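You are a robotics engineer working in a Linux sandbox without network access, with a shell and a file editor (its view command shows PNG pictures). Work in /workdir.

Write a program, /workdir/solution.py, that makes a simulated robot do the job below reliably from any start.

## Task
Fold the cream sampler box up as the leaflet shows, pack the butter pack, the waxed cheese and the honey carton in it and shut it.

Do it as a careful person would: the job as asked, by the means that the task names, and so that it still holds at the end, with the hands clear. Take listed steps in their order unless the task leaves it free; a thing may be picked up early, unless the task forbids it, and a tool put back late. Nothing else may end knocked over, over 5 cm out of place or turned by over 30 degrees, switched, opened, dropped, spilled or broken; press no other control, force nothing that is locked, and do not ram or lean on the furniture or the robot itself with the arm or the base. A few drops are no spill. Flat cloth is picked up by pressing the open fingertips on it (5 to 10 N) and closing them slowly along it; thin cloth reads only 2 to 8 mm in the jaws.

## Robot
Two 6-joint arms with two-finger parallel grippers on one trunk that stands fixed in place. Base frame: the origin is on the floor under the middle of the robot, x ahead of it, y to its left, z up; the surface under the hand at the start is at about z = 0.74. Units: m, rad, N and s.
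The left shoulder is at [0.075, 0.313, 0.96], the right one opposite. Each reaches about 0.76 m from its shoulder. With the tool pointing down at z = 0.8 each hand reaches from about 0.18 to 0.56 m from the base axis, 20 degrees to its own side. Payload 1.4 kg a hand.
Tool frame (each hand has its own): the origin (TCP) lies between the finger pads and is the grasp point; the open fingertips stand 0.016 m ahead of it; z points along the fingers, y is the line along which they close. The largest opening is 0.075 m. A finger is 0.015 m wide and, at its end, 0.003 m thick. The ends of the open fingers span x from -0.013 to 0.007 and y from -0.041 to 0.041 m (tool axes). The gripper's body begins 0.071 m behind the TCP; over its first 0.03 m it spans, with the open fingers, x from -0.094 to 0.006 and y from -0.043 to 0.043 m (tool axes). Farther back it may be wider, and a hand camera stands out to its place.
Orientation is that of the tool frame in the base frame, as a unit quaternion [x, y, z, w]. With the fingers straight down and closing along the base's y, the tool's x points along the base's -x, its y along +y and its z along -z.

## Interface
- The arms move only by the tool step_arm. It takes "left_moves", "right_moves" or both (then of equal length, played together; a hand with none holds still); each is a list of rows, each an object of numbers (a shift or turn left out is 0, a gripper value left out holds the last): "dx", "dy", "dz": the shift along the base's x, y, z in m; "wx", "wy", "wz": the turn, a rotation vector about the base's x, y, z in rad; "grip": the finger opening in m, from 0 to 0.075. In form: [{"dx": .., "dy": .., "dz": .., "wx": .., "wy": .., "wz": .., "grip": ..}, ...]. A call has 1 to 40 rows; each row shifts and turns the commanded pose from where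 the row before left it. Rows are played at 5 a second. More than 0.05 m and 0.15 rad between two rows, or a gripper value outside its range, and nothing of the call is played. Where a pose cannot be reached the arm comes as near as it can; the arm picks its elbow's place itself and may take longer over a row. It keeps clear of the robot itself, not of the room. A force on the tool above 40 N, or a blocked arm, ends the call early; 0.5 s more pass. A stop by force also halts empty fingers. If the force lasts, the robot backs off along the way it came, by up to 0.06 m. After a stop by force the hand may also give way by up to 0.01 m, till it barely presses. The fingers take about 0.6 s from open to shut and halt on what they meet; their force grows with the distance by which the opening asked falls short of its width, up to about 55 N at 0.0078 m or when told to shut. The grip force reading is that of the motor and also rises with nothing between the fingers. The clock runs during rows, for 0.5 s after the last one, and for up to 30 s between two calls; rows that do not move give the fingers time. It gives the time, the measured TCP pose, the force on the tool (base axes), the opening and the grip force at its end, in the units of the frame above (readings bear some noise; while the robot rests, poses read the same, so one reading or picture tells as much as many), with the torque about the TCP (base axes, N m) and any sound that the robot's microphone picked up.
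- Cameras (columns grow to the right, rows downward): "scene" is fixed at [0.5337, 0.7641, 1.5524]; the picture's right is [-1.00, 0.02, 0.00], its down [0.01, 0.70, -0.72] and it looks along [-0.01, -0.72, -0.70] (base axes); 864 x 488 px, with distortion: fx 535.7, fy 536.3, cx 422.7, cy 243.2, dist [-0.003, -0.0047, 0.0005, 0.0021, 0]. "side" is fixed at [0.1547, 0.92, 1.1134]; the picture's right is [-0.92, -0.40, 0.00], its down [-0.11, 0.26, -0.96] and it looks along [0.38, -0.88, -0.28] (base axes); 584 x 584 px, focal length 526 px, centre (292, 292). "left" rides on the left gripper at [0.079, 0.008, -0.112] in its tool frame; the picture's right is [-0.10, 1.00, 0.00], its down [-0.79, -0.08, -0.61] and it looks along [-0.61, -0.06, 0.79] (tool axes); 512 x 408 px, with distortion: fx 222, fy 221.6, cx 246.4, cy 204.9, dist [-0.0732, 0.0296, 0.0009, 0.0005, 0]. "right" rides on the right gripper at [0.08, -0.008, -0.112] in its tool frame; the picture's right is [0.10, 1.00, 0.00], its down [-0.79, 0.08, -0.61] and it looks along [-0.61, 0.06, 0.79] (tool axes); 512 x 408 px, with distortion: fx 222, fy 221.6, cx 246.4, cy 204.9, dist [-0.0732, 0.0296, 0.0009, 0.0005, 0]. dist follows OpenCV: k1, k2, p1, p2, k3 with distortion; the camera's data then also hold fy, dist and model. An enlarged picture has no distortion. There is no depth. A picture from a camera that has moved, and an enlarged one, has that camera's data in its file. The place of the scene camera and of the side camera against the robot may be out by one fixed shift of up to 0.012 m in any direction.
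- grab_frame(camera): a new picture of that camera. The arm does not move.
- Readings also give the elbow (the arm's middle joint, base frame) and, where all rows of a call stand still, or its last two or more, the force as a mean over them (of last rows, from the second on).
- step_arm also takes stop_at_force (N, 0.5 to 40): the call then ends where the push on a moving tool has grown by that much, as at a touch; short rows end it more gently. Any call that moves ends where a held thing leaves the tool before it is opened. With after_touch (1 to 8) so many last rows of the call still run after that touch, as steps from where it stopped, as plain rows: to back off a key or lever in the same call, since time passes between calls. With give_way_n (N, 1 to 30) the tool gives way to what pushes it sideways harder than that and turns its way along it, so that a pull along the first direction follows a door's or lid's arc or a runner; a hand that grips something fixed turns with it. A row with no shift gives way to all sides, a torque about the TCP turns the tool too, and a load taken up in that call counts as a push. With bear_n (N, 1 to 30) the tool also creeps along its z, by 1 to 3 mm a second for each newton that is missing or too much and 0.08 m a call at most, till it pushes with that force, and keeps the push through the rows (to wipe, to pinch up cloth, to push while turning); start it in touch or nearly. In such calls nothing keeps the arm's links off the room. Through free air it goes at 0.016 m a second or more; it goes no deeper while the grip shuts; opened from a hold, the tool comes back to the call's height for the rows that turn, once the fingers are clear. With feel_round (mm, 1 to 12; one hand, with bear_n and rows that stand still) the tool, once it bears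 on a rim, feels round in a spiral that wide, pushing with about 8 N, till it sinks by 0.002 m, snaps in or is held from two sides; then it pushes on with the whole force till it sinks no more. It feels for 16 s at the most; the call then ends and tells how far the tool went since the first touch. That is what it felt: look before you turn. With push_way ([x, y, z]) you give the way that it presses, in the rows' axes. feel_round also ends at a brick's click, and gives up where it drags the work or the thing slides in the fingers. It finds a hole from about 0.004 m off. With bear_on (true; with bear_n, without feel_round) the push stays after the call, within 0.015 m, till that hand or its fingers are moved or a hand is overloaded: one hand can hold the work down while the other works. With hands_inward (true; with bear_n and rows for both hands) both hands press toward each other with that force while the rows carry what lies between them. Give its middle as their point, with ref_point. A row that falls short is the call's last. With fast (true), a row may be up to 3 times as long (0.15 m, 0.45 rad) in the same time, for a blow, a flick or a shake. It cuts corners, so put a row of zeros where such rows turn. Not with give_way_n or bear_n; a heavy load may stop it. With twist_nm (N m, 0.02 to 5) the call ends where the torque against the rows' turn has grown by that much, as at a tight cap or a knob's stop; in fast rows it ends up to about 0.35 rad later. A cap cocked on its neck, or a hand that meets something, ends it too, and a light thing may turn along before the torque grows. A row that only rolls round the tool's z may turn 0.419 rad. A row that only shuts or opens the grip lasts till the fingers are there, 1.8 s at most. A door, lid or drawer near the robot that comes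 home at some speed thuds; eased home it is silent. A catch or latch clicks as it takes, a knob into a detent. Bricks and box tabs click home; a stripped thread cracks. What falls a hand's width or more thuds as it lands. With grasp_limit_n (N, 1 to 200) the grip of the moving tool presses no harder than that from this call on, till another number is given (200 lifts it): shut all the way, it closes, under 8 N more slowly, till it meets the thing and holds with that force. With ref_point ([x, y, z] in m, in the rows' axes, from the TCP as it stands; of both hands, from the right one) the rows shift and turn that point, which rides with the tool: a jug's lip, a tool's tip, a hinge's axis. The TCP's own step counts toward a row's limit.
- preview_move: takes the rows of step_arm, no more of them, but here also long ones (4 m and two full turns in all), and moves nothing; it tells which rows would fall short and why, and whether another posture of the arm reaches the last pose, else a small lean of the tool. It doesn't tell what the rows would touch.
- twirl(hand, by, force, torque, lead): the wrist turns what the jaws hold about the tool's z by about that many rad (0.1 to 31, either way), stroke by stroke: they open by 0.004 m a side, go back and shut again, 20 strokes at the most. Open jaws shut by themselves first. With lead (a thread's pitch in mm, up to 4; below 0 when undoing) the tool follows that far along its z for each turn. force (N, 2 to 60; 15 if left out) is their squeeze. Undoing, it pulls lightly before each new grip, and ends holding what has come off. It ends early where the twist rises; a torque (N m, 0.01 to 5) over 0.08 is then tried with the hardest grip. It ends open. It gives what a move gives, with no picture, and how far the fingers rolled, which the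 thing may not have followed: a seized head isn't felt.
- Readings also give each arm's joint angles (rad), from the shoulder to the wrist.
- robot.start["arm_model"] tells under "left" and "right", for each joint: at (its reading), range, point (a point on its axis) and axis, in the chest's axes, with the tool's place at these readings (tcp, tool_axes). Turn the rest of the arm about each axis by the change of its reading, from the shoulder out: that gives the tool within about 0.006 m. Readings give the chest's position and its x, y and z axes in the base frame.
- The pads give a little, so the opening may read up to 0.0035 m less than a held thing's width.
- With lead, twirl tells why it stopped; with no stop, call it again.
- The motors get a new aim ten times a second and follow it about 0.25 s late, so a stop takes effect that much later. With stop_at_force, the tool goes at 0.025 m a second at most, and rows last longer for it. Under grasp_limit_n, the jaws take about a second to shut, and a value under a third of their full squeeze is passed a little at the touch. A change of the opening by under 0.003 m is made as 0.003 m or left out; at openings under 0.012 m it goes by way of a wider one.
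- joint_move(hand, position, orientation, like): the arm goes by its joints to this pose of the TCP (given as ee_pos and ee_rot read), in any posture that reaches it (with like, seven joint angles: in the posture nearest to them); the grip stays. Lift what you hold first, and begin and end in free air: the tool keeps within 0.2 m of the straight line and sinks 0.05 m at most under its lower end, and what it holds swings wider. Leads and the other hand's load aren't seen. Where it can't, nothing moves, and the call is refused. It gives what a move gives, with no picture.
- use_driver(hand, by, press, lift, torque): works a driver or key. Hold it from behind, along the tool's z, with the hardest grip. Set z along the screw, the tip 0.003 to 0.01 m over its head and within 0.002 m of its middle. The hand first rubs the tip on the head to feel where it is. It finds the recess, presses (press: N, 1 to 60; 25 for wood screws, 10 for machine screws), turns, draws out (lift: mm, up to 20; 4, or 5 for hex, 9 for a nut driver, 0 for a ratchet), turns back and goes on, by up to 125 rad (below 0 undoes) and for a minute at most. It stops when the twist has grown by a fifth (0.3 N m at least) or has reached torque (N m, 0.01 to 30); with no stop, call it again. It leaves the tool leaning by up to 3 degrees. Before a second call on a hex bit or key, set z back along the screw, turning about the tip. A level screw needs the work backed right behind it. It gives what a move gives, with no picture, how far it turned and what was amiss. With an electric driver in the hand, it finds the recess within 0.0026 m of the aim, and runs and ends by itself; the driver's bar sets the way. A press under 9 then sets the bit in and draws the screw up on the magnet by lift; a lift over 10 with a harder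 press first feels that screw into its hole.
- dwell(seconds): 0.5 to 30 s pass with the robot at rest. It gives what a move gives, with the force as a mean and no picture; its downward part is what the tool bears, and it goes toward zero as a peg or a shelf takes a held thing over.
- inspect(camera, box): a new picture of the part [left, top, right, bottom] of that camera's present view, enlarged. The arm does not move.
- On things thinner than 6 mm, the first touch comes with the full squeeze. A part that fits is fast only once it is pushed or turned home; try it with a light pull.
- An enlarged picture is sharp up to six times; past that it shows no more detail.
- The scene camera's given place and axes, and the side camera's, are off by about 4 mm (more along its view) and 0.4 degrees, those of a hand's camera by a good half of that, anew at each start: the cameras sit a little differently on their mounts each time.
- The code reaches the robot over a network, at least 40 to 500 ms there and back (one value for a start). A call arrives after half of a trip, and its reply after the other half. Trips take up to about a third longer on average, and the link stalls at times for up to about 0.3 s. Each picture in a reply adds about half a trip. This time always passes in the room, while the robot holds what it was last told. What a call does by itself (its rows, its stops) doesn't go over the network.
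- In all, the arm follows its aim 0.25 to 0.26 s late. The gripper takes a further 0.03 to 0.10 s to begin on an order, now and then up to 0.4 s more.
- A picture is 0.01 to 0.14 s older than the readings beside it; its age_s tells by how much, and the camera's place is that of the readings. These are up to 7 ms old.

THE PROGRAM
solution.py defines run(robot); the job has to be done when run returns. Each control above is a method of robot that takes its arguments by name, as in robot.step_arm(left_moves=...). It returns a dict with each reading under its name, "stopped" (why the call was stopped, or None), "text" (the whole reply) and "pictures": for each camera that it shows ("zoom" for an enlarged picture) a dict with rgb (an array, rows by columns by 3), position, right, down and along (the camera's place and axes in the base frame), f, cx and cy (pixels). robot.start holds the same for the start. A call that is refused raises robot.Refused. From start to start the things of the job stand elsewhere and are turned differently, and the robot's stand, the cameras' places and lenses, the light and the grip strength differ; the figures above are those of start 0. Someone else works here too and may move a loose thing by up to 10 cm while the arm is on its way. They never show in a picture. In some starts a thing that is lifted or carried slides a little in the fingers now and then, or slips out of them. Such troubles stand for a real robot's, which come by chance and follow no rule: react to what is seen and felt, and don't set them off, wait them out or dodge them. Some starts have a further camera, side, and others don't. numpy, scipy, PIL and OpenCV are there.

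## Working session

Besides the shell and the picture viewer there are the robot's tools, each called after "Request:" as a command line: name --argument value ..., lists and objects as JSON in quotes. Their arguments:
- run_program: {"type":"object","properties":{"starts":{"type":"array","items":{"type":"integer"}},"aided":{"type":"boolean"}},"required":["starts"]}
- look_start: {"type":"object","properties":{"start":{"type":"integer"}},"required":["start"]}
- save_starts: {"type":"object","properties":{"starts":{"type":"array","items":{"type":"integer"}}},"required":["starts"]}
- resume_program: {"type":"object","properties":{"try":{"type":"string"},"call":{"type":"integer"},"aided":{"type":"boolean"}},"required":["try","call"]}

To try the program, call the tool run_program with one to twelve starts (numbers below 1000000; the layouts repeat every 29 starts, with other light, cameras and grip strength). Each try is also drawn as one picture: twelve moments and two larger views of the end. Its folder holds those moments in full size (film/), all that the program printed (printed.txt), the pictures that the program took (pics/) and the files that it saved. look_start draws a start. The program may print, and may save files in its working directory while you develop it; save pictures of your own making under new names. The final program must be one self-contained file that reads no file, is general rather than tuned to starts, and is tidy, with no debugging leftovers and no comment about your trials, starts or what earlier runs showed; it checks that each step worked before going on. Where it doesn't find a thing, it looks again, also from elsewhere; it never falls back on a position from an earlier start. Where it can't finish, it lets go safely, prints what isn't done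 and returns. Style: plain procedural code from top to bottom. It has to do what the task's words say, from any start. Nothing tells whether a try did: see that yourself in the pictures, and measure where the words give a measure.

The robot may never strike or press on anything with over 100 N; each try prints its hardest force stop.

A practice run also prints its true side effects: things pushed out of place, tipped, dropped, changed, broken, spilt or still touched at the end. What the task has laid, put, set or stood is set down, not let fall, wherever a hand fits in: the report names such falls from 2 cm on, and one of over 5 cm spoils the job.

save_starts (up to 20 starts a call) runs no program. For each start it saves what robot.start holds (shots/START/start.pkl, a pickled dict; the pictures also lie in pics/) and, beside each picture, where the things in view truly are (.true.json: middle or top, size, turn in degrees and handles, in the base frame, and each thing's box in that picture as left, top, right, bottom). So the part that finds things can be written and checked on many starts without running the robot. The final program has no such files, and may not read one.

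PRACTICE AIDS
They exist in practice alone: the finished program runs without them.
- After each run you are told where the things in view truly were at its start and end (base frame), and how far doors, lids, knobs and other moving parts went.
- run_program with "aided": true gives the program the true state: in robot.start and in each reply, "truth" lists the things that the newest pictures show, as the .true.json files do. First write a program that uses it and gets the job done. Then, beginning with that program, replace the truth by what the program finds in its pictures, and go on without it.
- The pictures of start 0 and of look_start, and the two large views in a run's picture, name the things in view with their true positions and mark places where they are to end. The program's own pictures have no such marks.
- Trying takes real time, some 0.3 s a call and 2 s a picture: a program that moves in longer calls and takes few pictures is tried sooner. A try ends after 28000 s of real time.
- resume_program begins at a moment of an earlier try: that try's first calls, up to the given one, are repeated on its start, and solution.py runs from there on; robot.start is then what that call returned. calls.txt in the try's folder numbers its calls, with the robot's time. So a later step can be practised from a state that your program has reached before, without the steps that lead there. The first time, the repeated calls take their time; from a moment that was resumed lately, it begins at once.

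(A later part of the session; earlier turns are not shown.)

```bash
cd /workdir; cat v/parts/1_arm.py
```

```text
"""Fold the cream sampler box, pack the butter, the cheese and the honey in it, and shut it.

Lengths are in mm, forces in N and turns in degrees (joints in rad). The room frame has the axes of the base,
with heights counted from the table top. The box frame lies in the middle of the box's floor, with U toward the
lid and V to the left of that. The arms are soft, so a push is made by aiming past the place that is touched.
"""
import re
from types import SimpleNamespace as Record

import cv2
import numpy as np
from scipy.optimize import least_squares
from scipy.spatial.transform import Rotation

HANDS = ('left', 'right')
OTHER = {'left': 'right', 'right': 'left'}
SIGN = {'left': 1, 'right': -1}
U, V, UP = np.eye(3)
ZERO = np.zeros(3)
TABLE = np.array([0, 0, 740.0])
DOWN = np.diag([-1.0, 1.0, -1.0])
TIP = np.array([-3.0, 0.0, 16.0])

JOINTS = [0, 1, 3, 4, 5, 6]
STIFFNESS = np.array([80, 76, 67, 9.2, 9.2, 10]) * 1e3
FLEX = np.array([0, 0.6, 2.4, 8, 8.5, 0]) * 1e-6
# How an arm differs from its readings: joint offsets, flex, shift and tilt of its mount, and of its camera.
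IDEAL = np.zeros(24)
USUAL = np.r_[np.zeros(6), np.ones(6), np.zeros(12)]
SPREAD = np.r_[[0.02] * 3, [0.05] * 3, [0.4] * 6, 12, 5, 6, 0.01, 0.02, 0.005, [2.2] * 3, [0.003] * 3]

S = Record()


class Trouble(Exception):
    """A step did not go as planned."""


# ---------------------------------------------------------------- turns and frames

def rotation(vector):
    return Rotation.from_rotvec(vector).as_matrix()


def rotation_vector(matrix):
    return Rotation.from_matrix(matrix).as_rotvec()


def yaw(angle):
    return rotation(UP * np.radians(angle))


def wrap(angle, period=360):
    return (angle + period / 2) % period - period / 2


def swing(first, second, angle):
    """The direction that lies `angle` from the first direction toward the second."""
    return first * np.cos(np.radians(angle)) + second * np.sin(np.radians(angle))


def lean(toward, angle, turn):
    """The tool's turn with its upper end leant toward a level direction."""
    return rotation(np.cross(UP, toward) * np.radians(angle)) @ turn


def to_room(point):
    return np.r_[S.box[:2], 0] + yaw(S.box[2]) @ point


def to_box(point):
    return yaw(-S.box[2]) @ (point - np.r_[S.box[:2], 0])


def across(direction):
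    """Fingers down and closing along a direction of the box, with the camera on the robot's side."""
    closing = direction * np.sign((yaw(S.box[2]) @ direction)[1])
    return np.c_[np.cross(UP, closing), closing, -UP]


# ---------------------------------------------------------------- the arms

def read_arm_model(hand):
    model = S.robot.start['arm_model'][hand]
    chest = np.array(S.robot.start['chest position']) * 1000 - TABLE
    return Record(points=np.array(model['point'])[JOINTS] * 1000 + chest, axes=np.array(model['axis'])[JOINTS],
                  angles=np.array(model['at'])[JOINTS], limits=np.array(model['range'])[JOINTS].T,
                  tcp=np.array(model['tcp']) * 1000 + chest,
                  turn=Rotation.from_matrix(np.array(model['tool_axes']).T).as_matrix())


def links(hand, angles):
    """Joint points, joint axes, tool point and tool turn of the ideal arm."""
    arm = S.arm[hand]
    turn, shift, points, axes = np.eye(3), ZERO, [], []
    for point, axis, step in zip(arm.points, arm.axes, rotation(arm.axes * (angles - arm.angles)[:, None])):
        points.append(turn @ point + shift)
        axes.append(turn @ axis)
        shift, turn = shift + turn @ (point - step @ point), turn @ step
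    return np.array(points), np.array(axes), turn @ arm.tcp + shift, turn @ arm.turn


def tool_pose(hand, angles, errors, offset=ZERO):
    """Place of a point of the tool, the tool's turn and the Jacobian, for motor angles and the arm's errors."""
    points, axes, tcp, turn = links(hand, angles)
    masses = np.array([points[1] + points[2], points[2] + points[3], points[5] + tcp]) / 2
    weights = np.array([[10, 10, 12], [10, 10, 12], [0, 10, 12], [0, 0, 12], [0, 0, 12], [0, 0, 0]])
    load = np.sum(axes * np.cross(weights @ masses - weights.sum(1)[:, None] * points, -UP), 1)
    points, axes, tcp, turn = links(hand, angles + errors[:6] + errors[6:12] * FLEX * load)
    point, tilt = tcp + turn @ offset, rotation(errors[15:18])
    jacobian = np.vstack([np.cross(axes, point - points).T, axes.T])
    return points[0] + errors[12:15] + tilt @ (point - points[0]), tilt @ turn, jacobian


def solve_arm(hand, point, turn, angles, errors, offset=ZERO, margin=0.05):
    """Motor angles that put the tool's point in place, turned as nearly as they can; and the turn they miss."""
    low, high = S.arm[hand].limits + margin * np.array([[1, 1, 11, 1, 1, 1], [-1] * 6])
    scale = np.array([1, 1, 1, 30, 30, 30])
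    angles = np.clip(angles, low, high)
    for _ in range(40):
        now, now_turn, jacobian = tool_pose(hand, angles, errors, offset)
        miss = np.r_[point - now, rotation_vector(turn @ now_turn.T)]
        free = np.ones(6, bool)
        for _ in range(3):
            rows = jacobian * scale[:, None] * free
            change = np.linalg.solve(rows.T @ rows + 2 * np.eye(6), rows.T @ (miss * scale))
            stuck = ((angles <= low) & (change < 0)) | ((angles >= high) & (change > 0))
            if not stuck.any():
                break
            free &= ~stuck
        angles = np.clip(angles + change / max(1, abs(change).max() / 0.2), low, high)
        if abs(change).max() < 1e-4:
            break
    return angles, np.degrees(np.linalg.norm(miss[3:])) + np.linalg.norm(miss[:3])


def out_of_reach(hand, point, turn):
    """By about how many degrees the hand would miss a pose of its fingertips."""
    return solve_arm(hand, point, turn, np.array([0, 0.5, 1.4, 1.2, 1.57, 0]), S.errors[hand], TIP)[1]


def call(control, **arguments):
    S.reading = getattr(S.robot, control)(**arguments)
    S.heard += str(S.reading.get('heard') or '')
    return S.reading


def camera_place(shot):
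    return (np.array(shot['position']) * 1000 - TABLE,
            Rotation.from_matrix(np.c_[shot['right'], shot['down'], shot['along']]).as_matrix())


def read_mount(hand):
    """Place and axes of a hand's camera in its tool frame, as the robot gives them."""
    (tcp, turn), (eye, axes) = read_pose(hand), camera_place(S.robot.start['pictures'][hand])
    return turn.T @ (eye - tcp), turn.T @ axes


def read_pose(hand):
    return (np.array(S.reading[hand + '_ee_pos']) * 1000 - TABLE,
            Rotation.from_quat(S.reading[hand + '_ee_rot']).as_matrix())


def motor_angles(hand, pose=None):
    """The motor angles at which the ideal arm has a pose, or else the pose that was last read."""
    near = np.array(S.reading[hand + '_joint angles'])[JOINTS]
    return solve_arm(hand, *(pose or read_pose(hand)), near, IDEAL, margin=0)[0]


def width(hand):
    return S.reading[hand + '_width'] * 1000


def finger_offset(jaw, grip):
    return TIP + V * jaw * grip / 2


def fingertip(hand):
    """Where the fingertip that is being guided truly is, in the box frame."""
    aim = S.aim[hand]
    offset, angles = finger_offset(aim.jaw, aim.grip), motor_angles(hand)
    jacobian = tool_pose(hand, angles, S.errors[hand], offset)[2]
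    return to_box(tool_pose(hand, angles - FLEX * (aim.push @ jacobian[:3]), S.errors[hand], offset)[0])


# ---------------------------------------------------------------- moving

def way(point=None, turn=None, grip=None, push=None, finger=ZERO):
    """A way point of the fingertips in the room; with `finger`, of the one fingertip that lies on that side."""
    return Record(point=point, turn=turn, grip=grip, push=push, finger=finger)


def at(point=None, turn=None, grip=None, push=None, finger=ZERO):
    """A way point given in the box frame."""
    axes = yaw(S.box[2])
    return way(None if point is None else to_room(point), None if turn is None else axes @ turn, grip,
               None if push is None else axes @ push, axes @ finger)


WAIT = [way()]


def aim_at_motors(hand, angles, grip):
    """Take up that the hand is now told to be at these motor angles."""
    tcp, turn, _ = tool_pose(hand, angles, S.errors[hand])
    S.aim[hand] = Record(tcp=tcp, turn=turn, grip=grip, push=ZERO, jaw=0, angles=angles,
                         sent=tool_pose(hand, angles, IDEAL)[:2])


def leg(aim, goal):
    """Start and end of the stretch from an aim to a way point; what the way point leaves out stays."""
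    turn = aim.turn if goal.turn is None else goal.turn
    jaw = aim.jaw if goal.point is None else np.sign(round(turn[:, 1] @ goal.finger, 3))
    start = aim.tcp + aim.turn @ finger_offset(jaw, aim.grip)
    return Record(aim=aim, jaw=jaw, start=start, shift=ZERO if goal.point is None else goal.point - start,
                  spin=rotation_vector(turn @ aim.turn.T), grip=0 if goal.grip is None else goal.grip - aim.grip,
                  push=ZERO if goal.push is None else goal.push - aim.push)


def aim_along(hand, stretch, part, angles):
    """The aim at a part of a stretch, with the pose that must be sent to be there and to push as wanted."""
    point, turn = stretch.start + part * stretch.shift, rotation(part * stretch.spin) @ stretch.aim.turn
    grip, push = stretch.aim.grip + part * stretch.grip, stretch.aim.push + part * stretch.push
    offset = finger_offset(stretch.jaw, grip)
    angles, _ = solve_arm(hand, point, turn, angles, S.errors[hand], offset)
    reached, _, jacobian = tool_pose(hand, angles, S.errors[hand], offset)
    if np.linalg.norm(reached - point) > 5:
        raise Trouble(f'the {hand} hand cannot reach there')
    wound = np.clip(angles + push @ jacobian[:3] / STIFFNESS, *(S.arm[hand].limits + [[0.03], [-0.03]]))
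    return Record(tcp=point - turn @ offset, turn=turn, grip=grip, push=push, jaw=stretch.jaw, angles=angles,
                  sent=links(hand, wound)[2:])


def rows_between(before, after):
    """For each hand, the rows that lead from one aim to the next."""
    steps = {hand: np.r_[(after[hand].sent[0] - before[hand].sent[0]) / 1000,
                         rotation_vector(after[hand].sent[1] @ before[hand].sent[1].T)] for hand in HANDS}
    pieces = 1 + int(max(max(np.linalg.norm(step[:3]) / 0.048, np.linalg.norm(step[3:]) / 0.148)
                         for step in steps.values()))
    return {hand: pieces * [dict(zip(('dx', 'dy', 'dz', 'wx', 'wy', 'wz'), (steps[hand] / pieces).tolist()),
                                 grip=float(np.clip(after[hand].grip, 0, 75)) / 1000)] for hand in HANDS}


def play(plan, hands, options):
    """Lead the hands through a list of aims. Card that slides out of the fingers is no reason to stop."""
    while plan:
        rows, reached, before = {hand: [] for hand in HANDS}, [], S.aim
        for number, aims in enumerate(plan):
            more = rows_between(before, aims)
            if len(reached) + len(more['left']) > 40:
                break
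            rows = {hand: rows[hand] + more[hand] for hand in HANDS}
            reached, before = reached + [number] * len(more['left']), aims
        reply = call('step_arm', **{hand + '_moves': rows[hand] for hand in hands}, **options)
        short = {key: value for key, value in reply.items() if 'reach' in key}
        ended = reply['stopped'] or ''.join(short.values())
        row = re.search(r'row (\d+)', ended)
        done = reached[int(row[1]) - 1 if row else -1]
        S.aim = dict(plan[done])
        for hand in HANDS:
            if reply['stopped'] or any(key.startswith(hand) for key in short):
                aim_at_motors(hand, motor_angles(hand), width(hand))
        if ended and (S.carrying or 'held thing' not in ended):
            raise Trouble(ended)
        plan, hands = (plan[done:], HANDS) if ended else (plan[done + 1:], hands)


def move(hand, path, other=(), step=30, ramp=3, **options):
    """Lead a hand through way points, and the other hand in time with it; at most `step` and `ramp` a row."""
    paths = {hand: list(path), OTHER[hand]: list(other)} if other else {hand: list(path)}
    aims, plan = S.aim, []
    for index in range(max(map(len, paths.values()))):
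        stretches = {name: leg(aims[name], (paths[name][index:] + WAIT)[0]) for name in paths}
        count = int(np.ceil(max(max(np.linalg.norm(s.shift) / step, np.linalg.norm(s.spin) / 0.13,
                                    np.linalg.norm(s.push) / ramp, 1) for s in stretches.values())))
        for row in range(1, count + 1):
            aims = aims | {name: aim_along(name, stretches[name], row / count, aims[name].angles) for name in paths}
            plan.append(aims)
    play(plan, list(paths), options)


def travel(hand, goal, height=None):
    """Go to a way point through free air: up, over the box, and down."""
    aim = S.aim[hand]
    height = box_height() + 55 if height is None else height
    start = aim.tcp + aim.turn @ TIP
    start, end = np.r_[start[:2], max(start[2], height)], np.r_[goal.point[:2], max(goal.point[2], height)]
    path = [way(push=ZERO)] * bool(aim.push.any()) + [way(start)]
    if np.linalg.norm(rotation_vector(goal.turn @ aim.turn.T)) > 1.7:
        middle = (start + end) / 2
        outward = middle - S.arm[hand].points[0]
        path.append(way(middle, yaw(np.degrees(np.arctan2(outward[1], outward[0]))) @ DOWN))
    move(hand, path + [way(end, goal.turn, goal.grip, finger=goal.finger), goal], step=40, ramp=7)


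def rest_place(hand):
    return np.array([290, SIGN[hand] * 340, 230.0])


def stand_by(hand):
    if np.linalg.norm(S.aim[hand].tcp - rest_place(hand)) > 40:
        travel(hand, way(rest_place(hand), DOWN))


def reset_arm(hand):
    """Bring a hand to its place of rest by its joints, after which it is known what it has been told."""
    angles, _ = solve_arm(hand, rest_place(hand), DOWN, np.array([0, 0.5, 1.4, 1.2, 1.57, 0]), IDEAL, TIP)
    _, _, tcp, turn = links(hand, angles)
    call('joint_move', hand=hand, position=((tcp + TABLE) / 1000).tolist(),
         orientation=Rotation.from_matrix(turn).as_quat().tolist(), like=np.insert(angles, 2, 0).tolist())
    aim_at_motors(hand, angles, width(hand))


def let_go():
    """Open the hands and draw them out along their fingers, the one that holds the card down last."""
    S.carrying = False
    for hand in sorted(HANDS, key=lambda name: -width(name) - S.aim[name].tcp[2] / 100):
        for _ in range(3):
            try:
                grip = min(width(hand) + 30, 75) if width(hand) > 1 else 0
                move(hand, [way(push=ZERO), way(grip=grip)] + 2 * WAIT, ramp=7, grasp_limit_n=200)
                aim = S.aim[hand]
                point = aim.tcp + aim.turn @ TIP
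                if point[2] < 200:
                    point = point - 60 * aim.turn[:, 2]
                    move(hand, [way(point), way(np.r_[point[:2], max(point[2], box_height() + 40, 120)])], step=20)
                break
            except Trouble:
                continue
    for hand in sorted(HANDS, key=lambda name: -SIGN[name] * S.aim[name].tcp[1]):
        reset_arm(hand)
```

```bash
cd /workdir; cat v/parts/4_fold.py
```

```text
def carry_box(goal):
    """Take the box by its right wall, and slide it round to a place and heading."""
    start, spot = S.box, np.array([-25, -103, 26])
    stand_by('left')
    travel('right', at(spot + 40 * UP, DOWN, 50))
    move('right', [at(spot)], step=15)
    pinch('right', 'right wall')
    angle, path = wrap(goal[2] - start[2]), []
    for part in np.linspace(0, 1, 13):
        # The lid must have swung clear of what stands beyond it before the box moves away from the robot.
        ahead = part ** 3 if goal[0] > start[0] else 1 - (1 - part) ** 3
        S.box = start + (ahead * (goal[0] - start[0]), part * (goal[1] - start[1]), part * angle)
        path.append(at(spot, DOWN))
    move('right', path + 2 * WAIT + [at(grip=36)] + 2 * WAIT + [at(spot + 60 * UP)])


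def turn_box(goal):
    for _ in range(4):
        watch_box('right')
        if np.linalg.norm(S.box[:2] - goal[:2]) < 18 and abs(wrap(S.box[2] - goal[2])) < 6:
            return
        carry_box(goal)
    raise Trouble('the box does not come to its place')


# ---------------------------------------------------------------- folding the tray

CROSSWISE = np.array([360.0, -50, 90])
FRONT = np.array([-66.5, 0, 1.5])


def expect(hand, angles, tolerance):
    """Look whether creases have come to rest at about these angles."""
    S.creases.update(angles)
    watch_box(hand, angles)
    for name, angle in angles.items():
        if abs(S.creases[name] - angle) > tolerance:
            raise Trouble(f'the {name} stands at {S.creases[name]:.0f} degrees')


def pinch(hand, name, least=1, most=5):
    move(hand, [way(grip=0)] + 3 * WAIT)
    if not least < width(hand) < most:
        raise Trouble(f'the {name} is not in the fingers')


def hold_down(hand, point, toward, tilt, force):
    """Pin the card to the table with the shut fingertips, the hand leaning out of the other one's way."""
    stand_by(OTHER[hand])
    travel(hand, at(point + 15 * UP, lean(toward, tilt, across(toward)), 0))
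    move(hand, [at(point + 3 * UP, push=-3 * UP), at(push=-force * UP)], step=6, ramp=6)


def prise_up(hand, edge, out, length, top, roll, lift):
    """Start a crease: push a finger against the panel's edge, while the other hand holds, and lift by friction."""
    level = across(out)
    travel(hand, at(edge + 13 * out + 12 * UP, lean(out, 8, level), 50, finger=out))
    move(hand, [at(edge + 13 * out, push=-3 * UP, finger=out),
                at(edge - 3 * out, push=-6 * out - 3.5 * UP, finger=out)] + WAIT, step=6)
    if abs((fingertip(hand) - edge) @ out) > 14:
        raise Trouble('the finger has not found the edge')
    move(hand, [at(fingertip(hand), push=-12 * out - 4 * UP, finger=out)], [at(push=7 * out - 20 * UP)])
    seat = fingertip(hand)
    angles = np.degrees(np.cumsum([0, 1, 2, 2, 3, 3, 4, 4] + 30 * [5]) / length)
    path = [at(seat, push=-12 * out - UP, finger=out)]
    for row, angle in enumerate(np.r_[angles[angles < top], top]):
        point = seat + length * (swing(out, UP, angle) - out)
        raising = min(lift, 1 + 0.9 * row) * np.interp(angle, (18, 35), (1, 0.4)) * swing(UP, -out, 0.6 * angle)
        path.append(at(point, lean(out, 8 - roll * angle, level), push=raising - 12 * swing(out, UP, 0.6 * angle),
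                       finger=out))
    move(hand, path, ramp=6)
    move(hand, [at(push=ZERO), at(point + 25 * out + 5 * UP, lean(out, 8, level), finger=out)], [at(push=-20 * UP)],
         ramp=6)


def fold_side(hand):
    """Carry a side wall well past upright with one finger, so that it springs back to nearly upright."""
    name, out = hand + ' side', SIGN[hand] * V
    watch_box(OTHER[hand], [name])
    if S.creases[name] > 62:
        return
    hold_down(OTHER[hand], -45 * out, -out, 22, 20)
    if S.creases[name] < 16:
        prise_up(hand, 152.5 * out, out, 51, 36, 0.6, 5)
    else:
        travel(hand, at(170 * out + 40 * UP, lean(out, 40, across(out)), 70, finger=out))

    def behind(angle, push):
        turn = lean(out, np.interp(angle, (70, 120), (40, 45)), across(out))
        return at(98.5 * out + 40 * swing(out, UP, angle), turn, push=push, finger=out)

    move(hand, [at(170 * out + 25 * UP, lean(out, 40, across(out)), 70, finger=out), at(170 * out + 4 * UP, finger=out)])
    move(hand, [at(140 * out + 3 * UP, push=-2 * out, finger=out)] + WAIT, step=7)
    move(hand, [behind(angle, 3.5 * (swing(UP, -out, angle) if angle > 40 else 0.7 * UP - out))
                for angle in range(10, 141, 10)] + 11 * WAIT)
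    move(hand, [behind(angle, ZERO) for angle in range(140, 59, -20)] + [at(172 * out + 70 * UP, finger=out)])
    expect(hand, {name: 73}, 11)


def wall_axes(side, angle):
    """The foot of a side wall that stands at an angle, the way up along it and the way in from it."""
    out = SIGN[side] * V
    return 101.5 * out + 1.5 * UP, swing(out, UP, angle), swing(UP, -out, angle)


def twist_ear(hand, side, end, start, facing):
    """Pinch an ear from above and twist it in; the hand's camera faces along the ear or against it."""
    def on_ear(angle, wall=82, rise=0, grip=None):
        foot, up, inward = wall_axes(side, wall)
        along, fingers = swing(end, inward, angle), wall_axes(side, max(wall, 78))
        heading = facing * swing(end, fingers[2], angle)
        return at(foot + 63 * end + (33 + 5 * facing) * along + 27 * up + rise * fingers[1],
                  np.c_[heading, np.cross(heading, fingers[1]), -fingers[1]], grip)

    wall = S.creases[side + ' side']
    travel(hand, on_ear(start, wall, 50, 50))
    move(hand, [on_ear(start, wall)], step=20)
    move(hand, [on_ear(start, grip=0)], step=4)
    pinch(hand, 'ear')
    move(hand, [on_ear(angle) for angle in np.linspace(start, 150, 13)] + 4 * WAIT)
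    move(hand, [on_ear(angle) for angle in np.linspace(150, 85, 6)] + [at(grip=25)] + WAIT + [on_ear(85, rise=60)])


def fold_back_ear(hand):
    """Twist a back ear in, then squeeze it flat on its wall, so that it rests past square and clears the back wall."""
    name, out = hand + ' back ear', SIGN[hand] * V
    watch_box(OTHER[hand], [name])
    hold_down(OTHER[hand], -25 * U - 45 * out, -out, 22, 14)
    if S.creases[name] < 55:
        twist_ear(hand, hand, U, S.creases[name], -1)
    foot, up, inward = wall_axes(hand, 80)
    wall = foot + 21 * up + 30 * U
    astride = wall + 12 * inward
    travel(hand, at(astride + 70 * U, np.c_[-U, -SIGN[hand] * inward, -up], 48))
    move(hand, [at(astride)] + WAIT, step=12)
    move(hand, [at(wall + 2.5 * inward, grip=0)] + 8 * WAIT, step=3)
    squeezed = width(hand)
    move(hand, [at(astride + 4 * U, grip=48), at(astride + 30 * U + 50 * up)], step=8)
    expect(hand, {name: 96}, 25)
    if squeezed < 5:
        raise Trouble(f'the {name} was not caught')


def fold_front_ear(side):
    """Twist a front ear in, to rest a little short of square, so that the front wall will take it along."""
    name = side + ' front ear'
    watch_box('left', [name])
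    if S.creases[name] < 55:
        hold_down('left', 135 * U, U, 25, 14)
        twist_ear('right', side, -U, S.creases[name], -SIGN[side])
        expect('right', {name: 79}, 25)


def on_front(wall, inner, reach, outside=0):
    """A point on the inner wall, for the slopes of the front wall and of the inner wall."""
    return FRONT + 53 * swing(-U, UP, wall) + reach * swing(-U, UP, inner) + outside * swing(-U, UP, inner - 90)


def front_turn(angle):
    return lean(-U, angle, across(U))


def raise_front():
    """Pinch the inner wall, which stands a little off the table, and carry the front wall upright by it."""
    travel('right', at(FRONT - 125 * U + 30 * UP, front_turn(45), 40, finger=-U))
    move('right', [at(FRONT - 120 * U + 6 * UP, finger=-U), at(on_front(0, 20, 30) - 4 * UP, finger=-U)], step=12)
    move('right', [at(on_front(0, 45, 28), grip=0)], step=6)
    pinch('right', 'inner wall')

    def carried(angle, push):
        return at(on_front(angle, 45 + 0.68 * angle, 28), front_turn(45 - 0.68 * angle), push=push)

    S.creases.update({'front wall': 37, 'wall top': 30})
    move('right', [carried(angle, U - UP) for angle in range(10, 91, 10)] + 3 * WAIT)
    move('right', [carried(angle, ZERO) for angle in (75, 60, 50)] + [at(grip=30)] + WAIT + [at(on_front(50, 80, 75))])


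def roll_inner_wall():
    """Push the inner wall over until it lies level, and open the fingers astride the front wall."""
    travel('right', at(on_front(45, 80, 75, 35), front_turn(30), 0))
    move('right', [at(on_front(45, 80, 40, 30))])
    move('right', [at(on_front(wall, inner, 40, 5), front_turn(np.interp(inner, (110, 170), (30, 0))),
                      push=force * swing(-U, UP, inner + 90))
                   for wall, inner, force in ((45, 80, 0), (60, 100, 1.5), (75, 118, 3), (90, 135, 4), (90, 135, 4),
                                              (90, 150, 5), (90, 165, 6), (90, 180, 6), (90, 180, 6))], step=8)
    S.creases.update({'front wall': 50, 'wall top': 50, 'inner wall': 50})
    move('right', [at(on_front(90, 180, 40, 5), grip=grip, finger=U) for grip in (15, 30, 45, 60, 60)])
    press_inner_wall((0, 58, 8), (12, 54, 11), (25, 50, 13))


def regain_inner_wall():
    """Push a rolled wall that has sprung back upright with one finger, and bring the other down on the inner wall."""
    travel('right', at(on_front(25, 25, -10, 4), front_turn(35), 56, finger=-U))
    move('right', [at(on_front(angle, angle, -10, 2), push=angle / 25 * swing(UP, U, angle), finger=-U)
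                   for angle in range(40, 91, 10)], step=8)
    move('right', [at(on_front(90, 90, -12, 2), front_turn(0), 48, 3 * U - 10 * UP, -U)] + WAIT)


def press_inner_wall(*stages):
    move('right', [at(FRONT + 53 * UP + 7 * U + 37 * swing(U, -UP, angle), grip=grip, push=-force * UP, finger=U)
                   for angle, grip, force in stages] + WAIT, step=5)


def seat_tabs():
    """Shut the fingers on both walls, then bear down while the pinch eases, so that the tabs drop into their slots."""
    press_inner_wall((35, 44, 13), (45, 38, 13), (55, 32, 12))
    press_inner_wall((65, 25, 10), (75, 18, 8))
    move('right', [at(FRONT + 4 * U + 16 * UP, grip=0, push=-5 * UP)])
    pinch('right', 'rolled wall', 5, 12)
    move('right', [at(push=-18 * UP)] + 2 * WAIT)
    for force in (30, 20, 14, 9, 5, 3):
        move('right', 4 * WAIT, grasp_limit_n=force)
    move('right', [at(grip=30, push=ZERO)] + 2 * WAIT + [at(FRONT + 4 * U + 100 * UP)], ramp=8, grasp_limit_n=200)


def click_tabs():
    travel('right', at(FRONT + 10 * U + 72 * UP, front_turn(0), 0))
    move('right', 2 * WAIT + [at(FRONT + 11 * U + 54 * UP, push=-4 * UP), at(push=-28 * UP)] + 2 * WAIT, step=6, ramp=2)
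    move('right', [at(push=ZERO), at(FRONT + 10 * U + 100 * UP)], ramp=8)


def fold_front():
    """Raise the front wall, roll the inner wall over the ears and lock its tabs in the floor."""
    rolled = S.creases['inner wall'] > 30
    watch_box('left', ['front wall'] if rolled else ['front wall', 'wall top'])
    hold_down('left', 5 * U + 32 * V, U, 33, 20)
    if S.creases['front wall'] + S.creases['wall top'] < 20:
        prise_up('right', -171.5 * U + 25 * V, -U, 105, 26, 0.7, 4)
    if S.creases['front wall'] < 22:
        raise_front()
    if S.creases['front wall'] < 78:
        regain_inner_wall() if rolled else roll_inner_wall()
        seat_tabs()
    click_tabs()
    S.creases.update({name: 89 for name in CREASES if name.endswith(('side', 'front ear', 'top', 'inner wall'))})
    expect('right', {'front wall': 89}, 10)
    if S.heard.count('click') < 2:
        raise Trouble('the tabs have not clicked home')
```

```bash
cd /workdir; python v/sh.py 076 | head -80; python v/sh.py 076 t 309 324 | head -150
```

```text
# 076_start1
  312 box l ok 0.96/328 [360.4 -51.7 449. ] err [-1.9 -1.2 -0.8] fw=3/1 wt=-1/0
  323 !! fold_front: the inner wall is not in the fingers
  332 box l ok 0.96/322 [360.9 -52.1 449.1] err [-1.4 -0.6 -0.7] fw=3/1 wt=-3/-1
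  343 !! fold_front: the inner wall is not in the fingers
  352 box l ok 0.97/325 [360.8 -52.9 449.1] err [-1.6 -0.5 -0.7] fw=3/1 wt=-3/-1
  363 !! fold_front: the inner wall is not in the fingers
  372 box l ok 0.95/324 [361.1 -53.1 449.1] err [-1.3 -0.6 -0.7] fw=3/1 wt=-2/-1
  383 !! fold_front: the inner wall is not in the fingers
== 11 the front wall FAILED n=389 t=858 cpu=2 [361. -48.  90.] Rs=76 Lbe=95 Rbe=96 Rfe=80 Ls=76 Lfe=80 
# 076_start1
309 stand_by:302 R[-289.6 65.8 230.3] e[-1.1 1.3 -0.3] F[1. -0.4 0.3] w0.0 box [-0.2 -1.4] 1
310 watch_box:893 L[104.6 20.8 250.] e[-1.8 -0.2 -0.] F[1.5 2.1 -0.6] w0.0 box [-0.2 -1.4] 1
311 watch_box:893 L[104.6 20.8 250.1] e[-1.8 -0.2 -0.1] F[0.6 1. -0.9] w0.0 box [-0.2 -1.4] 1
313 hold_down:992 L[4.9 28.7 17.2] e[0.1 3.3 -2.2] F[0.8 0.9 1.8] w0.0 box [1.3 -1.9] 1
314 hold_down:993 L[7.7 31.8 4.2] e[-2.7 0.2 -1.2] F[1.4 0.3 21.3] w0.0 box [0.3 -1.9] 1
315 prise_up:999 R[-184.9 23.4 14.7] e[0.4 1.6 -2.7] F[-0.7 -0.2 0.5] w50.4 box [0.3 -1.9] 1
316 prise_up:1000 R[-168.9 24.3 -1.6] e[0.4 0.7 1.6] F[-7.4 -1.1 0.1] w51.0 box [0.3 -1.9] 1 fw=-0
317 prise_up:1004 R[-168.7 25.2 -2.3] e[-0.2 -0.9 0.7] F[-12.8 -0. 1.5] w51.5 L[7.8 32.7 3.8] e[-2.8 -0.7 -0.8] F[9.7 2.7 21.3] w0.0 box [1.3 -1.9] 1
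318 prise_up:1013 R[-91.7 5.9 43.3] e[-66.4 19.3 0.5] F[-0.6 0.8 -0.5] w50.4 box [0.3 -1.9] 1
319 prise_up:1014 R[-182.7 25.4 49.1] e[-0.4 -0.2 -0.4] F[-0.5 0.6 -0.7] w50.4 L[8. 31.7 4.4] e[-3. 0.3 -1.4] F[0. -0.5 22.3] w0.0 box [0.3 -1.9] 1
320 raise_front:1107 R[-190.9 -2.1 33.9] e[-0.6 2.1 -2.4] F[0.3 -0.5 1.7] w40.4 box [0.3 -1.9] 1
321 raise_front:1108 R[-148.6 0.6 6.8] e[0.9 -0.6 1.] F[-1.1 -1.5 -1.3] w40.4 box [0.3 -1.9] 1
322 raise_front:1109 R[-137.6 -0.6 22.7] e[-1.7 0.6 -1.4] F[0.6 0. 0.1] w0.0 box [0.3 -1.9] 1
323 pinch:984 R[-137.6 -0.6 22.7] e[-1.7 0.6 -1.4] F[0.3 -0.5 -0.7] w0.0 box [0.3 -1.9] 1
324 let_go:321 R[-137.7 -0.6 22.7] e[-1.6 0.6 -1.4] F[0.5 -0.5 0.4] w0.0 box [0.3 -1.9] 1
```

```bash
cd /workdir; python v/sh.py 075 t 309 322 | head -50; python v/sh.py 074 t prise_up | head -50; python v/sh.py 076 t prise_up | head -60; cat v/sh.py; cat v/dev.py
```

```text
# 075_start1
309 stand_by:302 R[-289.4 65.9 230.4] e[-1.3 1.2 -0.4] F[0.4 -0.9 0.5] w0.0 box [-0.2 -1.4] 1
310 watch_box:888 L[104.5 20.7 250.] e[-1.8 -0.1 -0.] F[1.2 2. -2.3] w0.0 box [-0.2 -1.4] 1
311 watch_box:888 L[104.5 20.7 250.1] e[-1.7 -0.1 -0.1] F[0.8 0.9 -0.9] w0.0 box [-0.2 -1.4] 1
313 hold_down:986 L[4.8 28.7 17.4] e[0.2 3.3 -2.4] F[0.5 -1. 1.1] w0.0 box [1.4 -2.] 1
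314 hold_down:987 L[7.9 30.8 4.4] e[-2.9 1.2 -1.4] F[1.8 0.1 22.2] w0.0 box [0.4 -2.] 1
315 prise_up:993 R[-184.2 22.9 14.9] e[-0.3 2.1 -2.9] F[-0.4 1.1 2.3] w50.4 box [0.4 -2.] 1
316 prise_up:994 R[-168.9 24.7 -2.4] e[0.4 0.3 2.4] F[-7.7 0.7 0.3] w51.0 box [0.4 -2.] 1 fw=-0
317 prise_up:996 R[-168.6 25.4 -2.5] e[-0.3 -0.7 0.1] F[-12.7 3.7 3.] w51.5 L[8.1 31.9 3.6] e[-3.1 0.1 -0.6] F[8.2 0.4 23.2] w0.0 box [1.4 -2.] 1
318 prise_up:1005 R[-129.7 26.7 51.3] e[-28.3 -1.2 -7.7] F[-6.3 2.7 7.2] w50.9 box [1.4 -2.] 1 wt=62 iw=18
319 prise_up:1006 R[-182.4 24.6 48.2] e[-0.6 0.9 0.3] F[0. -0.2 0.1] w50.4 L[8.2 30.3 4.5] e[-3.2 1.7 -1.5] F[2.5 -0.5 22.3] w0.0 box [1.4 -2.] 1 wt=28 iw=4
320 raise_front:1099 R[-190.2 -1.2 32.4] e[-1.3 1.2 -0.9] F[0.7 0.9 -0.2] w40.4 box [1.4 -2.] 1
321 raise_front:1100 R[-148.3 0.1 6.4] e[0.7 -0.1 1.3] F[-1.6 -1.2 -1.5] w40.4 box [1.4 -2.] 1
322 raise_front:1101 R[-136.8 -0.1 22.] e[-2.5 0.1 -0.7] F[2.1 2.4 -0.9] w2.2 box [1.4 -2.] 1 fw=5 wt=34 iw=6
# 074_start1
312 prise_up:982 R[-184. -2.7 15.5] e[-0.5 2.7 -3.5] F[-0.6 1.4 1.5] w50.4 box [-0.2 -4.4] 1
313 prise_up:983 R[-169.7 -0.7 -2.1] e[1.2 0.7 2.1] F[-8.4 2.1 1.1] w51.0 box [-0.2 -4.4] 1
314 prise_up:985 R[-169.6 0.1 -2.9] e[-0.1 -0.8 0.8] F[-11.5 2.8 4.8] w51.5 L[6.5 14.8 3.9] e[-1.5 0.2 -0.9] F[7.2 0.3 22.1] w0.0 box [-0.2 -4.4] 1 fw=0
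315 prise_up:994 R[-123.6 -1. 48.4] e[-35.3 1.1 -5.2] F[-3.5 1.7 1.6] w50.8 box [-0.2 -4.4] 1 fw=3 wt=71 iw=14
316 prise_up:995 R[-183.2 -0.7 47.2] e[-0.8 0.8 1.] F[0.3 -2.4 0.1] w50.4 L[6.8 13.2 4.5] e[-1.8 1.8 -1.5] F[2. 0. 22.3] w0.0 box [-0.2 -4.4] 1 fw=0 wt=35 iw=3
# 076_start1
315 prise_up:999 R[-184.9 23.4 14.7] e[0.4 1.6 -2.7] F[-0.7 -0.2 0.5] w50.4 box [0.3 -1.9] 1
316 prise_up:1000 R[-168.9 24.3 -1.6] e[0.4 0.7 1.6] F[-7.4 -1.1 0.1] w51.0 box [0.3 -1.9] 1 fw=-0
317 prise_up:1004 R[-168.7 25.2 -2.3] e[-0.2 -0.9 0.7] F[-12.8 -0. 1.5] w51.5 L[7.8 32.7 3.8] e[-2.8 -0.7 -0.8] F[9.7 2.7 21.3] w0.0 box [1.3 -1.9] 1
318 prise_up:1013 R[-91.7 5.9 43.3] e[-66.4 19.3 0.5] F[-0.6 0.8 -0.5] w50.4 box [0.3 -1.9] 1
319 prise_up:1014 R[-182.7 25.4 49.1] e[-0.4 -0.2 -0.4] F[-0.5 0.6 -0.7] w50.4 L[8. 31.7 4.4] e[-3. 0.3 -1.4] F[0. -0.5 22.3] w0.0 box [0.3 -1.9] 1
335 prise_up:999 R[-184.4 22.6 13.8] e[-0.1 2.4 -1.8] F[-0.6 -0.1 1.2] w49.4 box [0.6 -1.4] 1
336 prise_up:1000 R[-169.8 23.3 -1.9] e[1.3 1.7 1.9] F[-8.4 1.7 3.5] w50.2 box [0.6 -1.4] 1
337 prise_up:1004 R[-169.8 24.5 -2.3] e[-0.1 -1.1 0.4] F[-11.8 1.9 2.9] w50.6 L[7.9 34.1 3.7] e[-2.9 -2.1 -0.7] F[8.3 2.5 22.1] w0.0 box [0.6 -1.4] 1
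338 prise_up:1013 R[-94. 7.4 42.2] e[-65.2 17.1 1.6] F[-1.9 3. 1.] w49.4 box [0.6 -1.4] 1
339 prise_up:1014 R[-184.2 24.3 48.1] e[0. 0.2 0.7] F[0.3 -1.7 -0.2] w49.4 L[7.6 32.8 4.4] e[-2.6 -0.8 -1.4] F[2.1 0.1 21.5] w0.0 box [0.6 -1.4] 1
355 prise_up:999 R[-185.8 23.3 14.4] e[1.3 1.7 -2.4] F[-0.7 0.8 -0.5] w50.2 box [0.5 -1.6] 1
356 prise_up:1000 R[-169.2 24.3 -2.2] e[0.7 0.7 2.2] F[-7.2 1.7 2.3] w50.8 box [0.5 -1.6] 1
357 prise_up:1004 R[-169.4 25. -2.3] e[0.2 -0.7 0.1] F[-12.6 0.7 3.3] w51.2 L[7.8 33.1 3.5] e[-2.8 -1.1 -0.5] F[10.1 2.1 22.3] w0.0 box [0.5 -1.6] 1
358 prise_up:1013 R[-95. 6.9 41.9] e[-63.8 18.1 1.7] F[-0.9 1.1 0.1] w50.2 box [0.5 -1.6] 1
359 prise_up:1014 R[-184.2 26.4 48.] e[0.4 -1.4 0.7] F[0.2 -0.1 0.8] w50.2 L[7.6 31.6 4.6] e[-2.6 0.4 -1.6] F[2. 0.9 20.7] w0.0 box [0.5 -1.6] 1
375 prise_up:999 R[-185.2 24.3 14.7] e[0.7 0.7 -2.7] F[-0.2 0.1 1.] w49.7 box [0.6 -1.3] 1
376 prise_up:1000 R[-169.4 24.9 -1.7] e[0.9 0.1 1.7] F[-7. 1.3 1.9] w50.3 box [0.6 -1.3] 1
377 prise_up:1004 R[-169.2 25.5 -2.1] e[-0.1 -0.7 0.3] F[-13.8 1.8 2.9] w50.8 L[8. 33.3 3.6] e[-3. -1.3 -0.6] F[9.8 3.2 22.] w0.0 box [0.6 -1.3] 1
378 prise_up:1013 R[-94.5 8.7 43.3] e[-64.1 16.8 0.6] F[-1.8 0.7 0.8] w49.7 box [0.6 -1.3] 1
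379 prise_up:1014 R[-183.8 27. 48.4] e[0.2 -1.5 0.6] F[1.1 -0.6 -0.6] w49.7 L[8.4 31.7 4.2] e[-3.4 0.3 -1.2] F[2.5 0.1 22.6] w0.0 box [0.6 -1.3] 1
"""sh.py [run number|-] : logs of all starts of a run.  sh.py RUN_startN t A B : trace lines A..B.  sh.py RUN p n n n : picture montage"""
import sys,glob,cv2,numpy as np,os
a=sys.argv[1:]; last=sorted(glob.glob('/workdir/runs/*'))[-1].split('/')[-1][:3]
key=a[0] if a and a[0]!='-' else last; key=key.replace('-',last)
ds=sorted(glob.glob(f'/workdir/runs/{key}'+('' if 'start' in key else '*')))
if len(a)<2 or a[1]=='s':
    for d in ds:
        print('#',d.split('/')[-1]); L=open(d+'/log.txt').read().splitlines()
        if len(a)>1: L=[l for l in L if l.startswith('==') and ('FAILED' in l or l==[x for x in L if x.startswith('==')][-1]) or '!!' in l or 'FAIL' in l or ' * ' in l and 'click' not in l or 'Error' in l]
        print('\n'.join(l[:230] for l in L))
elif a[1]=='t':
    for d in ds:
        print('#',d.split('/')[-1])
        for l in open(d+'/trace.txt'):
            if (a[2].isdigit() and int(a[2])<=int(l.split()[0])<=int(a[3])) or (not a[2].isdigit() and l.split()[1].split(':')[0] in a[2:]): print(' '.join(l.split()).replace('[ ','[').replace(' ]',']'))
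else:
    fs=[f for d in ds for f in sorted(glob.glob(d+'/pics/*.png')) if len(a)==2 or int(os.path.basename(f).split('_')[0]) in map(int,a[2:])]
    Hh=408 if len(fs)<=6 else 255; rows=[[]]
    for f in fs:
        im=cv2.imread(f); im=cv2.resize(im,(int(im.shape[1]*Hh/im.shape[0]),Hh),interpolation=cv2.INTER_AREA); cv2.putText(im,os.path.basename(f)[:-4],(3,15),0,.5,(0,255,0),2)
        if sum(i.shape[1] for i in rows[-1])+im.shape[1]>1600: rows.append([])
        rows[-1].append(im)
    rows=[np.hstack(r) for r in rows]; Wd=max(r.shape[1] for r in rows)
    cv2.imwrite('/workdir/w/a.png',np.vstack([np.pad(r,((0,0),(0,Wd-r.shape[1]),(0,0))) for r in rows]))
"""dev harness: wraps the robot, logs truth against estimates, checkpoints"""
import sys,pickle,glob,os,time,traceback,copy,numpy as np
sys.path.insert(0,'/workdir/v')
import main as M
S=M.S
np.set_printoptions(precision=1,suppress=True,linewidth=220)
SH={'right side':'Rs','left side':'Ls','right front ear':'Rfe','left front ear':'Lfe','right back ear':'Rbe','left back ear':'Lbe','front wall':'fw','wall top':'wt','inner wall':'iw','back wall':'bw','lid':'lid','right lid wing':'Rw','left lid wing':'Lw','lid flap':'fl','right wing':'Rw','left wing':'Lw','flap':'fl'}
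D=M.Record(n=0,truth={},f=None,t=None,ang={},gauge=np.zeros(3),step='')
def log(*a): print(*a,file=D.f,flush=True)
def tbox():
    t=D.truth.get('cream sampler box'); return np.array([t['centre'][0]*1000,t['centre'][1]*1000,t['yaw']+90]) if t else np.zeros(3)
def angs(a,keys=None): return ' '.join(f'{k}={v:.0f}' for k,v in a.items() if abs(v)>1.5 and (keys is None or k in keys))
class Proxy:
    def __init__(s,r): s._r=r; s.start=r.start; s.Refused=r.Refused; s.note(r.start)
    def note(s,r):
        for t in r.get('truth') or []:
            D.truth[t['name']]=t
            if 'now' in t: D.ang[SH[t['name'][18:]]]=t['now']
    def __getattr__(s,k):
        def f(**kw):
            D.n+=1
            try: r=getattr(s._r,k)(**kw)
            except s.Refused as e: log(D.n,'REFUSED',k,e); raise
            s.note(r)
            for key in r:
                if 'reach' in key or key=='heard' or (key=='stopped' and r[key]): log(' ',D.n,'*',where(),key,r[key])
            return r
        return f
def where():
    st=[f for f in traceback.extract_stack() if not f.filename.endswith('dev.py') and f.name not in('call','play','move','travel','picture','look','attempt')]
    return f'{st[-1].name}:{st[-1].lineno}'
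def wrapf(name,after):
    f=getattr(M,name)
    def g(*a,**k):
        r=f(*a,**k); after(r,*a,**k); return r
    g.__name__=name; setattr(M,name,g)
def after_move(r,hand,path,other=(),**k):
    o=f'{D.n} {where()}'
    for h in ([hand,M.OTHER[hand]] if other else [hand]):
        a=S.aim[h]; tip=M.fingertip(h); want=M.to_box(a.tcp+a.turn@M.finger_offset(a.jaw,a.grip))
        o+=f" {h[0].upper()}{tip} e{want-tip} F{M.yaw(-S.box[2])@S.reading[h+'_contact_force']} w{M.width(h):.1f}"
    b=tbox()+D.gauge; t=D.truth.get('cream sampler box',{})
    ch={k:v for k,v in D.ang.items() if abs(v-D.last.get(k,0))>1.5}; D.last.update(ch)
    print(o,'box',M.to_box(np.r_[b[:2],0])[:2],round(M.wrap(b[2]-S.box[2])),*([f"tilt{t['tilt']}"] if t.get('tilt') else []),' '.join(f'{k}={v:.0f}' for k,v in ch.items()),file=D.t,flush=True)
def after_box(r,view,loose=()):
    d=S.box-tbox()-D.gauge; d[2]=M.wrap(d[2]); est={SH[k]:v for k,v in S.creases.items()}
    log(' ',D.n,'box',view.hand[0],'ok' if r else 'FAIL',f'{D.fit.share:.2f}/{D.fit.count}',S.box,'err',d,' '.join(f'{k}={est[k]:.0f}/{D.ang.get(k,0):.0f}' for k in est if abs(est[k]-D.ang.get(k,0))>6 or k in [SH[x] for x in loose]))
def after_cal(r,rounds):
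    D.gauge=S.box-tbox(); D.gauge[2]=M.wrap(D.gauge[2]); log(' ',D.n,'cal',r,'gauge',D.gauge)
def after_item(r,name):
    t=D.truth[name]; log(' ',D.n,name[:6],S.items[name],'err',S.items[name][:2]-D.gauge[:2]-np.array(t['centre'][:2])*1000,round(M.wrap(S.items[name][2]-t.get('yaw',0),M.ITEMS[name].period)))
def items():
    b=tbox(); o=''
    for n in M.ITEMS:
        t=D.truth.get(n)
        if t: o+=f" {n[:3]}{M.yaw(-b[2])@(np.array(t['centre'])*1000-np.r_[b[:2],740])}"+(f"tilt{t['tilt']}" if t.get('tilt') else '')
    return o
def install():
    wrapf('move',after_move); wrapf('locate_box',after_box); wrapf('calibrate',after_cal); wrapf('watch_item',after_item)
    wrapf('fit_outline',lambda r,*a:setattr(D,'fit',r))
    wrapf('locate_blank',lambda r,v,*a:r or log(' ',D.n,'blank FAIL',v.hand,D.fit.share,D.fit.count))
    wrapf('map_table',lambda r:(log('  near',S.near,'far',S.far),[after_item(0,n) for n in M.ITEMS]))
    M.print=lambda *a:log(' ',D.n,'!!',*a)
def save():
    st={k:v for k,v in vars(S).items() if k not in('robot','reading','watched')}; st['reading']={k:v for k,v in S.reading.items() if k!='pictures'}
    st['rounds']=[[M.Record(**{k:v for k,v in vars(f).items() if k not in('green','warm','pale','bright','table','card')}) for f in r] for r in S.rounds]
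    pickle.dump((st,{k:v for k,v in vars(D).items() if k not in('f','t','fit')}),open(f'ck_{D.n}.pkl','wb'))
def run(robot,resume=None,first=0,last=99,steps=None):
    D.f=open('log.txt','w'); D.t=open('trace.txt','w'); D.last={}; install(); px=Proxy(robot)
    try:
        if resume:
            st,d=pickle.load(open(glob.glob(f'/workdir/runs/{resume[0]}*/ck_{resume[1]}.pkl')[0],'rb')); vars(S).update(st); vars(D).update(d); S.robot=px; S.watched=None; S.carrying=False
        else: M.begin(px); M.let_go()
        for i,(name,*step) in list(enumerate(steps or M.STEPS))[first:last+1]:
            t=time.process_time(); ok=M.attempt(*step); save()
            log(f'== {i} {name} {"ok" if ok else "FAILED"} n={D.n} t={S.reading["time"]:.0f} cpu={time.process_time()-t:.0f}',tbox(),angs(D.ang),items() if 'pack' in name or 'shut' in name else '')
            if not ok: break
    except Exception: log(traceback.format_exc()[-1500:])
```

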